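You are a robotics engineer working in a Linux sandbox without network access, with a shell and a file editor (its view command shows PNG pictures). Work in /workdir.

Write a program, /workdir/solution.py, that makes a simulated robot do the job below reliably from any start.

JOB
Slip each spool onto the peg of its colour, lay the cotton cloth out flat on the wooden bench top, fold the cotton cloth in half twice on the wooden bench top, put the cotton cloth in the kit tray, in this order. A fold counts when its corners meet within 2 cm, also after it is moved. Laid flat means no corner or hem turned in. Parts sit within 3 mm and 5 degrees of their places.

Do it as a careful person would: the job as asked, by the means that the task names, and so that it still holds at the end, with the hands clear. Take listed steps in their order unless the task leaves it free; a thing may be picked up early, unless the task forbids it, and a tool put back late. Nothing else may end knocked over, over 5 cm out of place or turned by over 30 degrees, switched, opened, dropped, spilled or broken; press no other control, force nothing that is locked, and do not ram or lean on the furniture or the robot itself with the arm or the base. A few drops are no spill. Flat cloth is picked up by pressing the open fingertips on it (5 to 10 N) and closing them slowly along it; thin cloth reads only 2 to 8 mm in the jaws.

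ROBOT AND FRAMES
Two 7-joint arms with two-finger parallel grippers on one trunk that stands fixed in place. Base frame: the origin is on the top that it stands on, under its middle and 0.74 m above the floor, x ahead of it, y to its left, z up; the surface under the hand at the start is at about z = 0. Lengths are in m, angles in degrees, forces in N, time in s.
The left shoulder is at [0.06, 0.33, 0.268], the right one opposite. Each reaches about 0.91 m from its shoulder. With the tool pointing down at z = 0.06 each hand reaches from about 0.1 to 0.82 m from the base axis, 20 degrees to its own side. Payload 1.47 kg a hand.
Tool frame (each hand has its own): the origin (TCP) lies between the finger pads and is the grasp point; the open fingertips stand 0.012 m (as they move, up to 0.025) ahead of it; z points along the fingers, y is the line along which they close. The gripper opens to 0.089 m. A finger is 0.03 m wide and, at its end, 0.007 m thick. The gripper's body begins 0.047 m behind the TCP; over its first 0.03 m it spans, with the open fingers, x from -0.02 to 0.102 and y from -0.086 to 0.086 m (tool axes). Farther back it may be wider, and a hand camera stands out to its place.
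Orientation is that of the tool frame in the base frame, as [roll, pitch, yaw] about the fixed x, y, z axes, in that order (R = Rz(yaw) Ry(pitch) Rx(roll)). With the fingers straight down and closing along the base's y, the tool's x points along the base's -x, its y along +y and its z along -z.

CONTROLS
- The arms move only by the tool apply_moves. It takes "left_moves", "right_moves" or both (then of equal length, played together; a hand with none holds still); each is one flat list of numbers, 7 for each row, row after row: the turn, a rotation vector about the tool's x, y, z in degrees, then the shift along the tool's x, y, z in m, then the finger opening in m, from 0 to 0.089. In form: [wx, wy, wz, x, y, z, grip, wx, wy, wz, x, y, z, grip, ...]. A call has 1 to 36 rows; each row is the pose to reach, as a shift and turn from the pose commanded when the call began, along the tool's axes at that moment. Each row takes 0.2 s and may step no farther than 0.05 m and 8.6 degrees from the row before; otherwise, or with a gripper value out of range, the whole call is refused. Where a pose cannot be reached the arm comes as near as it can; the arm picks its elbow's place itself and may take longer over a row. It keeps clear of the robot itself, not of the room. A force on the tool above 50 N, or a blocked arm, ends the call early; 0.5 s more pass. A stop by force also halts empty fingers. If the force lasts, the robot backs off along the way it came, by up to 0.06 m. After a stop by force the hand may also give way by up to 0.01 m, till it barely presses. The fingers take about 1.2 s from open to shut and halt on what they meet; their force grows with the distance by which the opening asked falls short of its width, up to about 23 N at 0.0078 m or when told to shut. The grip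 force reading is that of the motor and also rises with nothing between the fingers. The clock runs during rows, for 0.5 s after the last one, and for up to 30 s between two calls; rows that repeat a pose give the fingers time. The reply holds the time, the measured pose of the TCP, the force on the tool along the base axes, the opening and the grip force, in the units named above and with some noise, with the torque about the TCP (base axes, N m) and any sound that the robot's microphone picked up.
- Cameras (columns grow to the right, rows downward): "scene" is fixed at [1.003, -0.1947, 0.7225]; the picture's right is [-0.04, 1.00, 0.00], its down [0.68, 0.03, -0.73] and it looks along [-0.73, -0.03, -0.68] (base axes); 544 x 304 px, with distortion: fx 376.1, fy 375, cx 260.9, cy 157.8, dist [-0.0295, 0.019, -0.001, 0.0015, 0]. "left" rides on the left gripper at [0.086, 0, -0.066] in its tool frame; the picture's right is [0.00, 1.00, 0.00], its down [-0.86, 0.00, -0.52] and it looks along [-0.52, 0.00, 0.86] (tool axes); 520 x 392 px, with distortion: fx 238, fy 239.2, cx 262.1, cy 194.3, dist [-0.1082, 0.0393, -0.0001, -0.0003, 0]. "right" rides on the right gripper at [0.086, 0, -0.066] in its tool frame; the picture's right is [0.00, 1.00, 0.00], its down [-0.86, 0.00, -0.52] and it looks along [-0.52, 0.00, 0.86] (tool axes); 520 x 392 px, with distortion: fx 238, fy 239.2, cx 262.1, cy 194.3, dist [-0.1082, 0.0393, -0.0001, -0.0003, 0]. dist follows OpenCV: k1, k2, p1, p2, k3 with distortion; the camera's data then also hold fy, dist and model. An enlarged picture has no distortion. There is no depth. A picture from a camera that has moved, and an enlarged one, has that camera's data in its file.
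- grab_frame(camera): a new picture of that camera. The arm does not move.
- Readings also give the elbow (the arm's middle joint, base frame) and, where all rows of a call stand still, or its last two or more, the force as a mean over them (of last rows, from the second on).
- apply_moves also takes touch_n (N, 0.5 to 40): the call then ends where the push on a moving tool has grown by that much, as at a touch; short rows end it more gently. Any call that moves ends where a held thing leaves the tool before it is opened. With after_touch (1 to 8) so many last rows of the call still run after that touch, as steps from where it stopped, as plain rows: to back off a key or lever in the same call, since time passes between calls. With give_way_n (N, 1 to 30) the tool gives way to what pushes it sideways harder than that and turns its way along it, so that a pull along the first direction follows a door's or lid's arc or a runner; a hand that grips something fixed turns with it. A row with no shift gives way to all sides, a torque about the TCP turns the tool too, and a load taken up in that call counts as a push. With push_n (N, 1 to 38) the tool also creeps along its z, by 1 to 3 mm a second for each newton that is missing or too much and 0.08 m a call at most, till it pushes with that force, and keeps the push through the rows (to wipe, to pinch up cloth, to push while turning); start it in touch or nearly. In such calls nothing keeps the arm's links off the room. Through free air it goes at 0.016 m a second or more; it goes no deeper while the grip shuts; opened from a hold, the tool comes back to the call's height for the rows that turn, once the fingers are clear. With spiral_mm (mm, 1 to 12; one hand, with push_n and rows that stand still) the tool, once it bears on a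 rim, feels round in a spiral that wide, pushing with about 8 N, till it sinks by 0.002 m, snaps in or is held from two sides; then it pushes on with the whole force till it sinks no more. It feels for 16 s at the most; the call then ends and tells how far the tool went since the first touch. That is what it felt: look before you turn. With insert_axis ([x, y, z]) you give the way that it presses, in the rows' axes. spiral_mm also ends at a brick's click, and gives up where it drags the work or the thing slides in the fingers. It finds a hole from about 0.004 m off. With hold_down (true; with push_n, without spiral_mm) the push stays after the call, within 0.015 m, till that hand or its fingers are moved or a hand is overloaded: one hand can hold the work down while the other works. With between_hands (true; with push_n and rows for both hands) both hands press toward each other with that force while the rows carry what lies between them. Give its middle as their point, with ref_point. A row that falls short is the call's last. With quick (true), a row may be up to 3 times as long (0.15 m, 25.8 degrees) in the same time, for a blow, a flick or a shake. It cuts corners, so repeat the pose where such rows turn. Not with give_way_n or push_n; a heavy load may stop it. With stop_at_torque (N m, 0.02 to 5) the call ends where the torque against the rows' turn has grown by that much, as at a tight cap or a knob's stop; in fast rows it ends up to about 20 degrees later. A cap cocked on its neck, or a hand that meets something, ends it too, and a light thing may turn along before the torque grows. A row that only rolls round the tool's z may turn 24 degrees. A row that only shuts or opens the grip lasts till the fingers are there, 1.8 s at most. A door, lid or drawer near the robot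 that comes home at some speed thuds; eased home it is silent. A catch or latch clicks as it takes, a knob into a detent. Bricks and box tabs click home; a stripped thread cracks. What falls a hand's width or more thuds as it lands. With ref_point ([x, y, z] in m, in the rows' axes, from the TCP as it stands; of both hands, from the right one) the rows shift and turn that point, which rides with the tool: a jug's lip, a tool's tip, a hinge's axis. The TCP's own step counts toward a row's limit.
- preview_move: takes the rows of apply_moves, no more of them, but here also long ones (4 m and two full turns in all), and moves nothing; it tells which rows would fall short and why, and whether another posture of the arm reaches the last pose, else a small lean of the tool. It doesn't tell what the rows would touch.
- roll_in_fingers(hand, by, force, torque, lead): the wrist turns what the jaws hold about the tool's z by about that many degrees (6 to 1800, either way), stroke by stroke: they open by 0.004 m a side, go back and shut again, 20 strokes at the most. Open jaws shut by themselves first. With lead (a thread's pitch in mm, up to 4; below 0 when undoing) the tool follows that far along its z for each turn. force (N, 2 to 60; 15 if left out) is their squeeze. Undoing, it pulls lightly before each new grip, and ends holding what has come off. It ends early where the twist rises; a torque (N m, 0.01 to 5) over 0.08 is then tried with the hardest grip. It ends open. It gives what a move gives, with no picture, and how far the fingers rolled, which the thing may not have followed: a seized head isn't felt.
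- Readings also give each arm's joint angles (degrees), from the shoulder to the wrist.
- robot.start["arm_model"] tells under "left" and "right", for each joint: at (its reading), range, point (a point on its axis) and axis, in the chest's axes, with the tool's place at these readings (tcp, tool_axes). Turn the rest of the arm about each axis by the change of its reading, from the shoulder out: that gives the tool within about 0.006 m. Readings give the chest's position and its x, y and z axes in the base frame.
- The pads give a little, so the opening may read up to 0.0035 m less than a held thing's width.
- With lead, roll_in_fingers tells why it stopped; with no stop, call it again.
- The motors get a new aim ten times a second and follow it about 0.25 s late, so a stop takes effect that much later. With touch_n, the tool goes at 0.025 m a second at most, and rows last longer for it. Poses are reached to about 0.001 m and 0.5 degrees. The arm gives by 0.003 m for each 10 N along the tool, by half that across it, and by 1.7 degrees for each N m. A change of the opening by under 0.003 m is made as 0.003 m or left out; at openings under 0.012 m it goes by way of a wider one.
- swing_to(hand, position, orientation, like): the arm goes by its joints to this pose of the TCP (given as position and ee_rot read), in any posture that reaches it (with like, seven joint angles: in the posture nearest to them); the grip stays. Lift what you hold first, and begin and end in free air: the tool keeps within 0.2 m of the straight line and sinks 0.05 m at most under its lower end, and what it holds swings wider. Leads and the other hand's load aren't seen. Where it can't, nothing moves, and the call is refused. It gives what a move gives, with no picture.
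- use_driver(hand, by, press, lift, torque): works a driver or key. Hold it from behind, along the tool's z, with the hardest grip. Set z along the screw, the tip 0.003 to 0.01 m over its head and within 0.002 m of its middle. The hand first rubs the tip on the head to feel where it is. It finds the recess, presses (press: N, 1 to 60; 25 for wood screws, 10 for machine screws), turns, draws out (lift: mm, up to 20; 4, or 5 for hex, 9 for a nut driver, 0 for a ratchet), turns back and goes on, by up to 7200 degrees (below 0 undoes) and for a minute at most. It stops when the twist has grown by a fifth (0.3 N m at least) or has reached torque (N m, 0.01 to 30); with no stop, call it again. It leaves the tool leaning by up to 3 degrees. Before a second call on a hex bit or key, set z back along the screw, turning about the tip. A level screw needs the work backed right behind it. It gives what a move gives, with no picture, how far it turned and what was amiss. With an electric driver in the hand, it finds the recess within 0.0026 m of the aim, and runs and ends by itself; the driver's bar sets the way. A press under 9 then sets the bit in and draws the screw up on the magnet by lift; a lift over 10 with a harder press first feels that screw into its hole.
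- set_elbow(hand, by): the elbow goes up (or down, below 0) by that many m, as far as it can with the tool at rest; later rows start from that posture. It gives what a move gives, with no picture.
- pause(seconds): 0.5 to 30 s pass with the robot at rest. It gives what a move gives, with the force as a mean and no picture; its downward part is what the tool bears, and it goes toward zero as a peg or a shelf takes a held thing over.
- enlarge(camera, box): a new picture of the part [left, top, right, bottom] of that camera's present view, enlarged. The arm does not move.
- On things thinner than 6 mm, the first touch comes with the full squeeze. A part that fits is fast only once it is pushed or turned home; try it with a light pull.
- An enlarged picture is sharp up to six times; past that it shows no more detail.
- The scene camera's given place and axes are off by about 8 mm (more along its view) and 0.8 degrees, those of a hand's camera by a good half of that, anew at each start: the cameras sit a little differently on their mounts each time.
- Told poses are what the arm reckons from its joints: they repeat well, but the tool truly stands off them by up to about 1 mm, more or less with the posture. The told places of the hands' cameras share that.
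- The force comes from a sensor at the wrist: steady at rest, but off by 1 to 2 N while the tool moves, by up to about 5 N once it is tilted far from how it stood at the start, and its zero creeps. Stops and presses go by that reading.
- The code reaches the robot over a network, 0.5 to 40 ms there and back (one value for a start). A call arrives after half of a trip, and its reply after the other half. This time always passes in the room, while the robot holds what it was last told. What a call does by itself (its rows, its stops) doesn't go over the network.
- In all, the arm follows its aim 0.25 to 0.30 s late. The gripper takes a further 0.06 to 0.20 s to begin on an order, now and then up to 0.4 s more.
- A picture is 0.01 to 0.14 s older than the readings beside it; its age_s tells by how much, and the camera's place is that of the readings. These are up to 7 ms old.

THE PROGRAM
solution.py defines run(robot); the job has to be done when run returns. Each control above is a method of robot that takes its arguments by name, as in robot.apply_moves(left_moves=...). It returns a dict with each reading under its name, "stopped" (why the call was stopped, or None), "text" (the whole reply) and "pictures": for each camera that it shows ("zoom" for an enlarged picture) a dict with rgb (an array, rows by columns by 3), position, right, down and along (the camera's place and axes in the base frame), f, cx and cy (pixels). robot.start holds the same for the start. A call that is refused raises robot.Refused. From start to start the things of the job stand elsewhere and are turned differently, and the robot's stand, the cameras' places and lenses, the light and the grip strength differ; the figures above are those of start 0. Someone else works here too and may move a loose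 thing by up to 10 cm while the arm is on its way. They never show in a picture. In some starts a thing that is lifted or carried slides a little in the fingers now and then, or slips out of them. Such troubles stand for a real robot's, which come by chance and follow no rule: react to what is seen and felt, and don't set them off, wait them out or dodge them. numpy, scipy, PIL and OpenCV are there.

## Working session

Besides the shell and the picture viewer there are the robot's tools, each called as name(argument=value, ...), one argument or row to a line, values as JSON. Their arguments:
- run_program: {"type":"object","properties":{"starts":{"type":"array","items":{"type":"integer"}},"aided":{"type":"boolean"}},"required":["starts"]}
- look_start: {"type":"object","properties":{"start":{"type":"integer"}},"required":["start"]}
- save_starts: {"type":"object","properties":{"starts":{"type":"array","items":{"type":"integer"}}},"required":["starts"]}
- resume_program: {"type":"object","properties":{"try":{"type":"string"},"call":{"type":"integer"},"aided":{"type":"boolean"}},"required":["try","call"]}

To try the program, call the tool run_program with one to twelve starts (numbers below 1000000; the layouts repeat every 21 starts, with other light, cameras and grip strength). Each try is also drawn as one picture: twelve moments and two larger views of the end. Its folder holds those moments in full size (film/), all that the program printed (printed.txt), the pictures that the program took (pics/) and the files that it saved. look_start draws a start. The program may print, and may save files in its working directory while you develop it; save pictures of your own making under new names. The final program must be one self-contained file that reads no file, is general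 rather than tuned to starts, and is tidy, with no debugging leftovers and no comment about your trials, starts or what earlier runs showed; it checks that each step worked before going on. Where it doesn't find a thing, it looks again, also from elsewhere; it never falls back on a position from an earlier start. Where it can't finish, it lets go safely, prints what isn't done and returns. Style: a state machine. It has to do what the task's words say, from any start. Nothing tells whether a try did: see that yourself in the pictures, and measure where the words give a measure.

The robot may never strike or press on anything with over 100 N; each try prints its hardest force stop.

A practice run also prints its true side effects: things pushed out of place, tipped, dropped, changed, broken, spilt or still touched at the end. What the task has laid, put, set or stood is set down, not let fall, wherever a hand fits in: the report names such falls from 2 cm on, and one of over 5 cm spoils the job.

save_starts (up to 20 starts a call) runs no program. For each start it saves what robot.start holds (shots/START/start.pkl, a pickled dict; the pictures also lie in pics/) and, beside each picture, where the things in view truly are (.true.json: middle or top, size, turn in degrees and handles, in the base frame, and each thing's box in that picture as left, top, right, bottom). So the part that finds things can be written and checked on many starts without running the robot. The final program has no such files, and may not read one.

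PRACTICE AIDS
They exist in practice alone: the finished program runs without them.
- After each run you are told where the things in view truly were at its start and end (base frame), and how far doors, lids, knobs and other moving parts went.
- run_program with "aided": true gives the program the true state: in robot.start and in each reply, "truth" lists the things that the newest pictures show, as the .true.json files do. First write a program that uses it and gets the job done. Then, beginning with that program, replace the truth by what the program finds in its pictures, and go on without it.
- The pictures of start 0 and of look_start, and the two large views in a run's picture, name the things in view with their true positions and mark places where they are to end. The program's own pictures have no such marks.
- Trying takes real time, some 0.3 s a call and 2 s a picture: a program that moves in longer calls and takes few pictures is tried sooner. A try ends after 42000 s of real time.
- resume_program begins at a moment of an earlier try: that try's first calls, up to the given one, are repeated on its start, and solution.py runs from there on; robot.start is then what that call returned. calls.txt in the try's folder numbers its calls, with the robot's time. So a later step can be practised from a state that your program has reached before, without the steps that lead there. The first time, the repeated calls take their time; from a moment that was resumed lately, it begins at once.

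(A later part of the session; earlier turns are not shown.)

```bash
cd /workdir; cat src/d_outline.py src/e_bench.py src/f_spools.py
```

```text
# ---------------------------------------------------------------- finding the cloth

BLUE = (-0.35, 0.62)
SIZE = 0.355
STRIPE_PITCH = 0.0236

Corner = collections.namedtuple('Corner', 'place index inward onward clean')
Corner.__doc__ = """A point of the outline, with the directions of the outline before and after it, both leading away from it."""


def fit_line(points):
    """A point and a direction; strays count little."""
    line = cv2.fitLine((points * 1000).astype(np.float32), cv2.DIST_FAIR, 1.0, 0.01, 0.01).ravel().astype(float)
    return line[2:] / 1000, line[:2] * np.sign(line[:2] @ (points[-1] - points[0]) + 1e-12)


def crossing(first, second):
    (a, u), (b, v) = first, second
    return a + u * ((b - a) @ perp(v)) / (u @ perp(v))


def cloth_mask(chart, view):
    """Where blue cloth and its white stripes are, and where the picture shows nothing of the bench."""
    rgb, inside = view.sample(chart.points, 0.003)
    rgb = blur(rgb, 0.6)
    red, blue = np.moveaxis(tint(rgb), -1, 0)
    dyed = cv2.morphologyEx(((blue - red > 0.68) & (red < -0.15) & (blue > 0.35)).astype(np.uint8), cv2.MORPH_OPEN, disc(1))
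    black = cv2.morphologyEx(((rgb[..., 2] < 0.45) & (dyed == 0)).astype(np.uint8), cv2.MORPH_OPEN, disc(0.004 / chart.step))
    near = cv2.dilate(dyed, disc(0.014 / chart.step)) > 0
    mask = near & (blue - red > 0.3) & (red < -0.08) & (blue > 0.1) & (black == 0)
    return rgb, cv2.morphologyEx(mask.astype(np.uint8), cv2.MORPH_OPEN, disc(1)), ~inside | (black > 0)


class Cloth:
    """The cloth as seen from above: its outline (anticlockwise, a point each millimetre) and the run of its stripes."""

    def __init__(self, view, centre, half):
        self.view, self.chart = view, Chart(centre, half, max(0.001, half / 350))
        rgb, mask, hidden = cloth_mask(self.chart, view)
        contours = cv2.findContours(mask, cv2.RETR_EXTERNAL, cv2.CHAIN_APPROX_NONE)[0]
        contour = max(contours, key=cv2.contourArea, default=np.zeros((1, 1, 2), np.int32))
        self.area = cv2.contourArea(contour) * self.chart.step ** 2
        if self.area < 0.001:
            raise Trouble('the cloth is not in view')
        self.mask = cv2.drawContours(np.zeros_like(mask), [contour], -1, 1, -1)
        self.centre = self.chart.points[self.mask > 0].mean(0)
        line = ndimage.gaussian_filter1d(self.chart.place(contour[::-1, 0]), 1.2, axis=0, mode='wrap')
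        run = np.r_[0, np.cumsum(np.linalg.norm(np.diff(line, axis=0), axis=1))]
        self.outline = np.array([np.interp(np.arange(0, run[-1], 0.001), run, axis) for axis in line.T]).T
        hidden = cv2.dilate(np.pad(hidden[1:-1, 1:-1], 1, constant_values=True).astype(np.uint8), disc(4))
        self.cut = self.chart.read(hidden, self.outline) > 0
        self.white = blur(np.log(rgb[..., 0] / rgb[..., 2]), 0.8)
        down, right = np.gradient(self.white)
        core = cv2.erode(self.mask, disc(0.0055 / self.chart.step))
        self.flow = np.array([down ** 2 - right ** 2, -2 * down * right, down ** 2 + right ** 2]) * core

    def along(self, first, last):
        return self.outline[np.arange(first, last, np.sign(last - first)) % len(self.outline)]

    def stripes(self, centre, radius):
        """The direction of the stripes near this place, and how well they agree on it (0 to 1)."""
        near = cv2.circle(np.zeros_like(self.mask), np.round(self.chart.pixel(centre)).astype(int), int(radius / self.chart.step), 1, -1)
        flow = self.flow[:, near > 0].sum(1)
        return towards(bearing(flow) / 2), np.hypot(*flow[:2]) / (flow[2] + 1e-9)

    def corners(self):
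        """The points where the outline turns. A clean one is square, with straight edges and stripes along one of them."""
        before, after = (np.roll(self.outline, k, axis=0) - self.outline for k in (20, -20))
        angle = np.degrees(np.arctan2(after[:, 0] * before[:, 1] - after[:, 1] * before[:, 0], np.sum(after * before, axis=1))) % 360
        found = []
        for i in np.flatnonzero((angle < 140) & (angle == ndimage.minimum_filter1d(angle, 31, mode='wrap'))):
            if self.cut[np.arange(i - 25, i + 25) % len(self.cut)].any():
                continue
            arms = [self.along(i + 5 * way, i + 42 * way) for way in (-1, 1)]
            lines = [fit_line(arm) for arm in arms]
            (_, inward), (_, onward) = lines
            crooked = max(np.std((arm - point) @ perp(way)) for arm, (point, way) in zip(arms, lines))
            run, even = self.stripes(self.outline[i] + 0.022 * (inward + onward), 0.02)
            askew = min(abs(run @ inward), abs(run @ onward))
            clean = even * np.exp(-(inward @ onward / 0.35) ** 2 - (crooked / 0.002) ** 2 - (askew / 0.35) ** 2)
            place = crossing(*lines) if clean > 0.4 else self.outline[i]
            found.append(Corner(place, i, inward, onward, float(clean)))
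        return found

    def hems(self):
        """Pairs of corners that may end one hem across the stripes, the likeliest first, as (worth, first, second)."""
        count = len(self.outline)
        tangent = np.roll(self.outline, -5, axis=0) - np.roll(self.outline, 5, axis=0)
        doubled = 2 * np.arctan2(tangent[:, 1], tangent[:, 0])
        flow = [self.chart.read(blur(part, 0.005 / self.chart.step), self.outline) for part in self.flow]
        square = -(flow[0] * np.cos(doubled) + flow[1] * np.sin(doubled)) / (flow[2] + 1e-9)
        found = []
        for a, b in itertools.permutations(self.corners(), 2):
            arc = np.arange(a.index, a.index + (b.index - a.index) % count) % count
            if dist(a.place, b.place) < 0.11:
                continue
            worth = np.sum(square[arc] + 0.2) / 355 - max(len(arc) - 380, 0) / 100
            for corner, hem in ((a, a.onward), (b, b.inward)):
                run = self.stripes(corner.place + 0.022 * (corner.inward + corner.onward), 0.02)[0]
                worth += corner.clean * (0.5 if abs(run @ hem) < 0.7 else 0.15)
            found.append((worth, a, b))
        return sorted(found, key=lambda pair: -pair[0])

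    def frame(self):
        """The four straight edges nearest to the outline: their crossings (anticlockwise), and how far the outline falls short of each."""
        box = cv2.boxPoints(cv2.minAreaRect((self.outline * 1000).astype(np.float32))) / 1000
        nearest = sorted(np.linalg.norm(self.outline - corner, axis=1).argmin() for corner in box)
        lines = []
        for first, last in zip(nearest, nearest[1:] + [nearest[0] + len(self.outline)]):
            if last - first < 40:
                return None
            lines.append(fit_line(self.along(first + 10, last - 10)))
        if any(abs(lines[k - 1][1] @ lines[k][1]) > 0.5 for k in range(4)):
            return None
        corners = np.array([crossing(lines[k - 1], lines[k]) for k in range(4)])
        return corners, np.array([np.linalg.norm(self.outline - corner, axis=1).min() for corner in corners])

    def rectangle(self, short, long, gap):
        """The corners (anticlockwise), if the cloth fills a rectangle whose shorter and longer sides lie in these ranges."""
        frame = self.frame()
        if frame is None or self.cut.any():
            return None
        corners, gaps = frame
        sides = np.sort(np.linalg.norm(corners - np.roll(corners, 1, axis=0), axis=1))
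        fits = short[0] <= sides[0] and sides[1] <= short[1] and long[0] <= sides[2] and sides[3] <= long[1]
        filled = self.area / cv2.contourArea(corners.astype(np.float32))
        return corners if fits and gaps.max() <= gap and filled > 0.95 else None


def stripe_crest(view, place, across):
    """How far the middle of the nearest white stripe lies from this place, in the direction `across`."""
    chart = Chart(place, [0.04, 0.013], 0.001, bearing(across))
    rgb = view.sample(chart.points, 0.005)[0]
    white = np.log(rgb[..., 0] / rgb[..., 2]).mean(0)
    weight = np.hanning(len(white))
    offsets = (np.arange(len(white)) - chart.middle[0]) * chart.step
    wave = np.sum(weight * (white - np.average(white, weights=weight)) * np.exp(2j * np.pi * offsets / STRIPE_PITCH))
    return np.angle(wave) * STRIPE_PITCH / (2 * np.pi)


# ---------------------------------------------------------------- the workplace

class Workplace:
    """The bench, the tray and the cloth as last seen, and the ways to look at them."""
    SURVEY = [(0.45, 0.4, 0.28, -70, 0), (0.45, 0.28, 0.4, 0, 12), (0.48, 0.18, 0.28, 70, 0), (0.5, 0.16, 0.17, 40, 0)]

    def __init__(self, rig):
        self.rig, self.eyes = rig, Eyes(rig)
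        self.front = self.tray = self.cloth_at = None

    def tour(self, poses, aside=0.0):
        """Pictures from both hands at each of these mirrored poses."""
        views = {hand: [] for hand in HANDS}
        for x, y, z, turn, lean in poses:
            if self.rig.reach({h: dict(p=[x + aside, (y + aside) * SIDE[h], z], yaw=180 + turn * SIDE[h], lean=(lean, 0), grip=OPEN, ease=True)
                               for h in HANDS}):
                for hand in HANDS:
                    views[hand].append(self.eyes.wide(hand))
        return views

    def survey(self, aside):
        """Finds the tray, the cloth and the edges of the bench, and how the hand cameras sit on their mounts."""
        views = self.tour(self.SURVEY, aside)
        self.tray = self._any_tray(views['left'] + views['right'])
        for hand in HANDS:
            chart = Chart([0.42, 0.3 * SIDE[hand]], [0.3, 0.55], 0.002)
            fix = calibrate(views[hand], chart, self.tray.distance(chart.points) > 0.03)
            if fix is None:
                raise Trouble(f'the {hand} camera sees too little bare wood')
            self.eyes.fix[hand] = fix
            views[hand] = [view.refixed(fix) for view in views[hand]]
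        self.front, self.rig.right_edge = bench_edges(views['right'], Chart([0.5, -0.5], [0.25, 0.5], 0.002))
        self.cloth_at = self._any_cloth(views['right'] + views['left'])

    def _any_tray(self, views):
        """The tray from these views, or else from a better look at where they show its coloured discs."""
        def better():
            discs = [point for view in views for point, _ in find_discs(view, view.middle(), 0.35)]
            for turn in (0, 35, -35) if discs else ():
                yield self.look(np.median(discs, axis=0), 0.3, turn=turn)

        for view in itertools.chain(sorted(views, key=lambda view: -view.position[2])[:4], better()):
            tray = find_tray(view, view.middle(), 0.35, self.tray)
            if tray:
                return tray
        raise Trouble('the tray is not in view')

    def _any_cloth(self, views):
        seen = []
        for view in views:
            with contextlib.suppress(Trouble):
                seen.append(Cloth(view, view.middle(), 0.5))
        if not seen:
            raise Trouble('the cloth is not in view')
        return max(seen, key=lambda cloth: cloth.area).centre

    def room(self, points):
        """How far these points are inside the free part of the bench top."""
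        points = np.asarray(points)
        posts = [np.linalg.norm(points - post, axis=-1) - 0.075 for post in [arm.base for arm in self.rig.arm.values()] + [(0, 0)]]
        return np.min([self.front - points[..., 0], points[..., 1] - self.rig.right_edge, self.tray.distance(points) - 0.004, *posts], axis=0)

    def strain(self, hand, points, near=0.24, far=0.66):
        """How far these points are outside the ring in which the hand works easily."""
        radius = np.linalg.norm(points - self.rig.arm[hand].base, axis=-1)
        return np.maximum(near - radius, 0) + np.maximum(radius - far, 0)

    def stations(self, back, ahead, half, headings, cost):
        """Places and headings at which a strip from `back` to `ahead` lies on the free bench, the cheapest first."""
        centres = Chart([0.42, -0.15], [0.16, 0.4], 0.01).points.reshape(-1, 2)
        strip = np.array(list(itertools.product(np.linspace(back, ahead, 7), np.linspace(-half, half, 7))))
        found = []
        for heading in headings:
            room = self.room(centres[:, None] + strip @ [towards(heading), towards(heading + 90)]).min(1)
            costs = np.where(room < 0, np.inf, cost(centres, heading) + 2 * np.maximum(0.025 - room, 0))
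            for _ in range(3):
                best = costs.argmin()
                if np.isfinite(costs[best]):
                    found.append((costs[best], centres[best], heading))
                costs[np.linalg.norm(centres - centres[best], axis=1) < 0.035] = np.inf
        return [station[1:] for station in sorted(found, key=lambda station: station[0])]

    def parked(self, hand, azimuth=5):
        heading = SIDE[hand] * azimuth
        return dict(p=[*(self.rig.arm[hand].base + 0.42 * towards(heading)), 0.27], yaw=heading + 180, grip=OPEN)

    def alone(self, hand, way, *stages):
        """Takes one hand to this waypoint and parks the other clear of it and of the stages after it. Returns whether it did."""
        return any(self.rig.reach({hand: way, OTHER[hand]: self.parked(OTHER[hand], azimuth)}, *stages) for azimuth in (5, 30, 55))

    def look(self, centre, half, heading=None, turn=0, hand=None, grip=OPEN):
        """A picture from above of what lies within `half` of this place, square to `heading` if that is given."""
        hands = [hand] if hand else HANDS if centre[1] > 0.05 else HANDS[::-1]
        height = np.clip(half / 0.46, 0.25, 0.53)
        for hand, shift in itertools.product(hands, (0, 0.04, -0.04, 0.08, -0.08, 0.12, -0.12, 0.16, -0.16, 0.2, -0.2, 0.25, -0.25)):
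            yaw = self.rig.arm[hand].azimuth(centre) + 180 + turn
            if heading is not None:
                yaw += (heading - yaw + 45) % 90 - 45
            lean = (np.degrees(np.arctan2(shift, height)) - 17) * towards(yaw)
            tcp = [*(centre - shift * towards(yaw)), height] - tool_axes(yaw, *lean) @ self.eyes.mount[hand].position
            if self.alone(hand, dict(p=tcp, yaw=yaw, lean=lean, grip=grip)):
                return self.eyes.close(hand, centre, half)
        raise Trouble('no place to look from')

    def see_tray(self, hand=None, grip=OPEN):
        for half, turn in ((0.2, 0), (0.3, 35), (0.3, -35)):
            view = self.look(self.tray.centre, half, turn=turn, hand=hand, grip=grip)
            tray = find_tray(view, self.tray.centre, half + 0.05, self.tray)
            if tray:
                self.tray = tray
                return view
        raise Trouble('the tray is not in view')

    def see_cloth(self, half=0.25, heading=None):
        """The cloth from above; where a part of it is out of sight, from elsewhere too."""
        seen = []
        for turn in (0, 0, 40, -40):
            try:
                seen.append(Cloth(self.look(self.cloth_at, half, heading, turn), self.cloth_at, half + 0.1))
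            except Trouble:
                self.cloth_at, heading = self._any_cloth(sum(self.tour(self.SURVEY[:3]).values(), [])), None
                continue
            self.cloth_at, half, heading = seen[-1].centre, min(half + 0.06, 0.3), None
            if not seen[-1].cut.any():
                return seen[-1]
        if not seen:
            raise Trouble('the cloth is not in view')
        return max(seen, key=lambda cloth: cloth.area)


# ---------------------------------------------------------------- putting spools on pegs

class Spools:
    """Heights here are those of the middle of the finger pads."""
    LOOK, CARRY, OVER_PEG, HOLD = 0.135, 0.104, 0.09, 0.04
    SEATED = 0.06
    JAWS = 0.056
    TILTS = range(0, 33, 4)

    def __init__(self, rig, place):
        self.rig, self.place, self.eyes = rig, place, place.eyes
        self.hand = min(HANDS, key=lambda h: dist(rig.arm[h].base, place.tray.centre))

    def way(self, spot, z, tilt, **more):
        """The pads over this spot, with the fingers tilted towards the arm's base."""
        azimuth = self.rig.arm[self.hand].azimuth(spot)
        lean = -tilt * towards(azimuth)
        return dict(p=[*spot, z] - 0.012 * tool_axes(azimuth + 180, *lean)[:, 2], yaw=azimuth + 180, lean=lean, **more)

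    def height(self):
        return self.rig.position(self.hand)[2] + 0.012 * self.rig.axes(self.hand)[2, 2]

    def tilt_for(self, *spots):
        """The least tilt with which the hand can go down at each of these spots in turn."""
        for tilt in self.TILTS:
            if self.rig.can({self.hand: [self.way(spot, z, tilt) for spot in spots for z in (self.CARRY, self.HOLD, self.CARRY + 0.01)]}):
                return tilt
        raise Trouble('a spool or its peg is out of reach')

    def holds(self):
        return self.rig.grip[self.hand] < 0.01 and 0.026 < self.rig.width(self.hand) < 0.04

    def mount(self, spot):
        """Takes the spool that stands at about this spot to the peg of its colour."""
        rig, hand = self.rig, self.hand
        if not any(self.place.alone(hand, self.way(spot, self.LOOK, tilt, grip=self.JAWS)) for tilt in self.TILTS):
            raise Trouble('a spool is out of reach')
        view = self.eyes.close(hand, spot, 0.035, (TRAY_FLOOR, SPOOL_TOP))
        spot = min(find_spools(view, spot, 0.035), key=lambda seen: dist(seen, spot), default=None)
        colour = None if spot is None else twine_colour(view, spot)
        if colour is None:
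            raise Trouble('the spool is not where it was')
        tilt = self.tilt_for(spot, self.place.tray.pegs[colour])
        rig.go({hand: [self.way(spot, self.CARRY, tilt), self.way(spot, 0.068, tilt, step=0.02)]})
        rig.go({hand: self.way(spot, self.HOLD, tilt, step=0.005)}, touch_n=7)
        rig.move({hand: dict(grip=0.0)})
        try:
            self.deliver(colour, tilt)
        except Trouble:
            self.put_down(tilt)
            raise
        rig.move({hand: dict(grip=0.045)})
        rig.go({hand: dict(z=self.CARRY + 0.012)})

    def deliver(self, colour, tilt):
        rig, hand = self.rig, self.hand
        for _ in range(3):
            if not self.holds():
                raise Trouble('no spool in the fingers')
            peg = self.place.tray.pegs[colour]
            rig.go({hand: [dict(z=max(rig.position(hand)[2], self.CARRY + 0.012)), self.way(peg, self.CARRY, tilt)]})
            view = self.eyes.close(hand, peg, 0.04, (TRAY_FLOOR,))
            found = [seen for seen, own in find_discs(view, peg, 0.05) if own == colour]
            if not found:
                self.place.see_tray(hand, grip=0.0)
            elif self.slip_on(found[0], tilt):
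                return
        raise Trouble('the spool does not go onto its peg')

    def slip_on(self, peg, tilt):
        rig, hand = self.rig, self.hand
        rig.go({hand: [self.way(peg, self.CARRY - 0.004, tilt), dict(rows=2)]})
        for force in (3, 9):
            if self.height() > self.SEATED:
                rig.move({hand: dict(z=0.05, step=0.004)}, touch_n=force)
        if self.height() > self.SEATED and self.holds():
            rig.move({hand: dict(rows=4)}, push_n=8, spiral_mm=5, insert_axis=(-rig.axes(hand)[2]).tolist())
        if self.HOLD + 0.004 < self.height() < 0.079:
            rig.move({hand: dict(z=0.05, step=0.004)}, touch_n=6)
        return self.holds() and self.height() < self.SEATED

    def put_down(self, tilt):
        """Stands a spool that is still in the fingers on a free part of the tray's floor."""
        rig, hand, tray = self.rig, self.hand, self.place.tray
        if self.holds():
            spots = [tray.bay + 0.07 * (i * tray.along + j * tray.across) for i, j in itertools.product((-1, 0, 1), repeat=2)]
            spots.sort(key=lambda spot: -min([dist(spot, other) for other in tray.loose], default=0))
            for spot in spots:
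                ways = [dict(z=max(rig.position(hand)[2], self.CARRY + 0.012)), self.way(spot, self.CARRY, tilt)]
                if rig.can({hand: ways}, {hand: dict(z=0.045)}):
                    rig.move({hand: ways})
                    break
            rig.move({hand: dict(z=0.045, step=0.005)}, touch_n=3)
        rig.move({hand: dict(grip=self.JAWS)})
```

```bash
cd /workdir; cat src/g_cloth.py
```

```text
# ---------------------------------------------------------------- handling the cloth

def abreast(middle, heading, span, z, yaws, lean=(0, 0), splay=None, **more):
    """Waypoints for both hands, `span` apart along `heading` (from right to left); yaws count from that heading."""
    across = towards(heading)
    return {h: dict(p=[*(middle + SIDE[h] * across * span / 2), z], yaw=heading + yaws[h],
                    lean=np.array(lean) - SIDE[h] * (splay[h] if splay else 0) * across, **more) for h in HANDS}


def in_turn(*steps):
    return {hand: [step[hand] for step in steps] for hand in steps[0]}


def both(*ways):
    return {hand: list(ways) for hand in HANDS}


def at_height(way, z, **more):
    return dict(way, tip=[*way['tip'][:2], z], **more)


def leftwards(heading):
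    """The heading square to this one that points to the left arm's side."""
    return wrap(heading + 90 if abs(wrap(heading)) <= 90 else heading - 90)


class Fingers:
    """Pinching cloth up from the bench, and letting go of it."""
    JAWS = 0.05
    ONE_LAYER = 0.0014

    def __init__(self, rig, place):
        self.rig, self.place = rig, place

    def grips(self, hand, spot, closing, jaws=JAWS):
        """The ways to stand the open fingers on this spot, closing along this heading, each with its cost."""
        found, azimuth = [], self.rig.arm[hand].azimuth(spot)
        for yaw, lean in itertools.product((closing + 90, closing - 90), (0, 12, -12, 24, -24)):
            way = dict(tip=[*(spot + 0.008 * np.sign(lean) * towards(yaw)), 0.008], yaw=yaw, lean=lean * towards(yaw), grip=jaws)
            pose = self.rig.pose_at(hand, way)
            if self.rig.posture(hand, pose) is not None:
                found.append((abs(lean) / 12 + abs(wrap(yaw - azimuth - 180)) / 200, way))
        return sorted(found, key=lambda grip: grip[0])

    def stances(self, grips):
        """The safe ways to use one of these grips for each hand at once, the cheapest for each set of yaws."""
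        found = {}
        for picks in sorted(itertools.product(*grips.values()), key=lambda picks: sum(cost for cost, _ in picks)):
            ways = {hand: way for hand, (_, way) in zip(grips, picks)}
            yaws = tuple(way['yaw'] for way in ways.values())
            state = yaws not in found and self.rig.stance(self.hover(ways))
            if state and self.rig.can(self.descent(ways), state=state):
                found[yaws] = ways
        return list(found.values())

    @staticmethod
    def hover(ways):
        return {hand: at_height(way, 0.075, ease=True) for hand, way in ways.items()}

    @staticmethod
    def descent(ways):
        return {hand: [at_height(way, 0.022), way] for hand, way in ways.items()}

    def pinch(self, ways, deeper):
        """From above these waypoints, pinches the cloth up. A hand that stays empty tries again, shifted by `deeper`."""
        rig = self.rig
        for attempt in range(3):
            rig.go(self.descent(ways))
            rig.move({h: [dict(rows=5), dict(grip=0.0)] for h in ways}, push_n=7)
            if any(rig.width(h) > 0.018 for h in ways):
                rig.move({h: [dict(rows=2, grip=rig.width(h) * (rig.width(h) > 0.018)), dict(grip=0.0)] for h in ways}, push_n=7)
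            rig.move({h: dict(by=[0, 0, 0.014], grip=0.0, rows=2) for h in ways})
            ways = {h: dict(way, tip=np.add(way['tip'], [*deeper[h], 0]), grip=way['grip'] + 0.006)
                    for h, way in ways.items() if rig.width(h) < self.ONE_LAYER}
            if not ways:
                return
            rig.move({h: [dict(grip=way['grip']), at_height(way, 0.03)] for h, way in ways.items()})
        raise Trouble('the fingers did not get hold of the cloth')

    def check_hold(self, hands=HANDS):
        if any(self.rig.width(hand) < 0.001 for hand in hands):
            raise Trouble('the cloth slipped out of the fingers')

    def let_go(self, towards_place):
        """Lowers whatever cloth is still held onto the bench, opens the fingers and lifts the hands off."""
        rig = self.rig
        shut = [hand for hand in HANDS if rig.grip[hand] < 0.004]
        if shut:
            middle = np.mean([rig.position(hand) for hand in shut], axis=0)
            for share in (1, 0.5, 0) if middle[2] > 0.12 else ():
                ways = {h: [dict(by=[*(share * (towards_place - middle[:2])), 0], ease=True), dict(z=0.08, ease=True)] for h in shut}
                if rig.can(ways):
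                    rig.move(ways)
                    break
            ways = {h: dict(z=0.034, step=0.005, ease=True) for h in shut}
            if rig.can(ways):
                rig.move(ways, touch_n=5)
            rig.move({hand: dict(grip=0.03, rows=2) for hand in shut})
        rig.rise(HANDS, 0.12)


class Spreading:
    """Lays the cloth flat: hangs it from the two corners of a hem, draws it onto the bench and smooths those corners out."""
    TAUT = 0.327

    def __init__(self, rig, place, fingers):
        self.rig, self.place, self.fingers = rig, place, fingers
        self.lead = None

    def stations(self, heading):
        def cost(centres, turned):
            t, across = towards(turned), towards(leftwards(turned))
            strain = sum(weight * self.place.strain(hand, centres + s * t + SIDE[hand] * across * self.TAUT / 2)
                         for hand in HANDS for s, weight in ((-0.215, 0.5), (-0.147, 1), (0.147, 1)))
            return strain + 0.001 * abs(turned - heading) + 0.1 * np.linalg.norm(centres - [0.41, -0.07], axis=1)

        return self.place.stations(-0.205, 0.18, 0.18, heading + np.array([0, -8, 8, -15, 15, -25, 25]), cost)

    def home(self):
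        stations = self.stations(0)
        if not stations:
            raise Trouble('no room for the cloth on the bench')
        return stations[0][0]

    @staticmethod
    def spot(corner, first):
        """Where to pinch the first or second corner of a hem, and the heading from there out over the hem."""
        bisector, turn = bearing(corner.inward + corner.onward), 45 if first else -45
        inset = 0.014 if corner.clean > 0.4 else 0.022
        return corner.place + inset * towards(bisector - turn) + (Fingers.JAWS / 2 + 0.005) * towards(bisector + turn), bisector + turn + 180

    def spread(self, cloth):
        """Lays the cloth by its likeliest hem; if both hands cannot get at that, draws one corner nearer."""
        def worth(hem):
            outward = -perp(unit(hem[2].place - hem[1].place))
            return hem[0] - (0 if self.lead is None else 0.2 * outward @ self.lead)

        hems = sorted(cloth.hems(), key=worth, reverse=True)
        for hem in hems[:3]:
            if worth(hem) > worth(hems[0]) - 0.5 and self.lay_by(*hem[1:]):
                return True
        home, pulls = self.home(), []
        if hems:
            ends = self.share_out(*hems[0][1:])[1]
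            for hand in sorted(HANDS, key=lambda h: -self.awkward(h, ends[h][0].place)):
                pulls.append((*ends[hand], home + [-0.04, 0.14 * SIDE[hand]]))
        pulls += [(corner, True, home) for corner in sorted(cloth.corners(), key=lambda corner: -corner.clean)]
        if not any(self.draw(*pull) for pull in pulls):
            raise Trouble('no corner of the cloth is in reach')
        return False

    def awkward(self, hand, place):
        return self.place.strain(hand, place, 0.26, 0.6) + self.place.strain(OTHER[hand], place, 0.28, np.inf)

    @staticmethod
    def share_out(a, b):
        """The heading to lay the cloth in so that this hem leads, and the corner for each hand."""
        if b.place[1] > a.place[1]:
            return 0, dict(left=(b, False), right=(a, True))
        return 180, dict(left=(a, True), right=(b, False))

    def lay_by(self, a, b):
        rig, fingers = self.rig, self.fingers
        base_heading, ends = self.share_out(a, b)
        spots = {hand: self.spot(*ends[hand]) for hand in HANDS}
        span = np.clip(dist(spots['left'][0], spots['right'][0]), 0.19, 0.29)
        stances = fingers.stances({hand: fingers.grips(hand, *spots[hand]) for hand in HANDS})
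        for (centre, heading), ways in itertools.product(self.stations(base_heading)[:10], stances):
            across, t = leftwards(heading), towards(heading)
            yaws = {h: ways[h]['yaw'] + heading - spots[h][1] - across for h in HANDS}
            hang = in_turn({h: dict(z=0.1, grip=0.0, ease=True) for h in HANDS}, abreast(centre - 0.06 * t, across, span, 0.375, yaws, ease=True))
            stretch = {'left': dict(by=[*((0.345 - span) * towards(across)), 0], ease=True)}
            off = both(dict(grip=0.02, by=[*(0.008 * t), 0.002], rows=2), dict(by=[0, 0, 0.04]), dict(z=0.11, lean=(0, 0), ease=True))
            if rig.reach(fingers.hover(ways), fingers.descent(ways), hang, stretch, self.lay_path(centre, heading, yaws, self.TAUT), off):
                break
        else:
            return False
        fingers.pinch(ways, {h: 0.005 * unit(corner.inward + corner.onward) for h, (corner, _) in ends.items()})
        rig.go(hang)
        for force in (1.2, 2.5):
            fingers.check_hold()
            if span < 0.3:
                rig.move({'left': dict(by=[*((0.345 - span) * towards(across)), 0], ease=True)}, touch_n=force)
                span = dist(rig.position('left'), rig.position('right'))
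        rig.go(self.lay_path(centre, heading, yaws, span - 0.003))
        rig.move(off)
        self.place.cloth_at, self.lead = centre, t
        return True

    @staticmethod
    def lay_path(centre, heading, yaws, span):
        def at(s, z, lean, **more):
            return abreast(centre + s * towards(heading), leftwards(heading), span, z, yaws, lean * towards(heading), ease=True, **more)

        return in_turn(at(-0.215, 0.365, 0, step=0.025), at(-0.215, 0.365, 0, rows=6), at(-0.195, 0.335, 0, step=0.02),
                       at(-0.145, 0.305, 0, step=0.025), at(0.1, 0.075, 22, step=0.035), at(0.1, 0.028, 22, step=0.02))

    def draw(self, corner, first, target):
        """Draws a corner towards the target with one hand."""
        rig, fingers = self.rig, self.fingers
        inward = unit(corner.inward + corner.onward)
        spots = [self.spot(corner, first), self.spot(corner, not first), (corner.place + 0.03 * inward, bearing(inward) + 90)]
        t = unit(target - corner.place)
        end = corner.place + t * np.clip(0.6 * dist(target, corner.place), 0.1, 0.28)
        turn = np.clip(wrap(bearing(t) - bearing(-inward)), -50, 50)
        options = [(cost + 0.5 * rank, hand, way) for rank, spot in enumerate(spots) for hand in HANDS for cost, way in fingers.grips(hand, *spot)]
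        for (_, hand, way), share in itertools.product(sorted(options, key=lambda option: option[0]), (1, 0)):
            yaw = way['yaw'] + share * turn
            path = {hand: [dict(z=0.07, grip=0.0, step=0.02, ease=True),
                           dict(p=[*(end - 0.04 * t), 0.07], yaw=yaw, lean=(0, 0), step=0.025, ease=True),
                           dict(p=[*end, 0.031], step=0.02, ease=True)]}
            if self.place.alone(hand, fingers.hover({hand: way})[hand], fingers.descent({hand: way}), path):
                fingers.pinch({hand: way}, {hand: 0.005 * inward})
                rig.go(path)
                rig.move({hand: [dict(grip=0.025, rows=2), dict(z=0.11, ease=True)]})
                self.place.cloth_at, self.lead = (self.place.cloth_at + end) / 2, None
                return True
        return False

    def smooth(self, cloth):
        """Slides the leading corners to where they belong. Returns False if the cloth does not lie well enough for that."""
        rig, frame = self.rig, cloth.frame()
        if frame is None:
            return False
        corners, gaps = frame
        order = np.argsort(corners @ self.lead)
        rear = dict(zip(('right', 'left'), sorted(corners[order[:2]], key=lambda corner: corner[1])))
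        across = unit(rear['left'] - rear['right'])
        t = unit(sum(way * np.sign(way @ self.lead) for way in (perp(across), cloth.stripes(cloth.centre, 0.15)[0])))
        ideal = {h: rear[h] + SIZE * t for h in HANDS}
        real = {h: cloth.outline[np.linalg.norm(cloth.outline - ideal[h], axis=1).argmin()] for h in HANDS}
        if gaps[order[:2]].max() > 0.012 or dist(*rear.values()) < 0.335 or max(dist(real[h], ideal[h]) for h in HANDS) > 0.085:
            return False
        starts = {h: real[h] - 0.013 * t - 0.016 * SIDE[h] * across for h in HANDS}
        slides = {h: ideal[h] - real[h] + 0.005 * t + 0.004 * SIDE[h] * across for h in HANDS}
        slide = {h: [dict(rows=4), dict(by=[*slides[h], 0], step=0.008, rows=3)] for h in HANDS}
        off = both(dict(by=[0, 0, 0.02]), dict(z=0.11, ease=True))
        for turns in itertools.product((0, 180, 90, -90), repeat=2):
            ways = {}
            for h, turn in zip(HANDS, turns):
                yaw = bearing(-t * np.sign(t[0])) + turn
                leans = [rig.arm[h].ease(np.array([*spot, 0.03, yaw, 0, 0, 0]), 21)[4:6] for spot in (starts[h], starts[h] + slides[h])]
                ways[h] = dict(tip=[*starts[h], 0.007], yaw=yaw, lean=max(leans, key=np.linalg.norm), grip=0.006, step=0.03)
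            if rig.reach(Fingers.hover(ways), Fingers.descent(ways), slide, off):
                rig.go(Fingers.descent(ways))
                rig.move(slide, push_n=4)
                rig.move(off)
                return True
        return False
```

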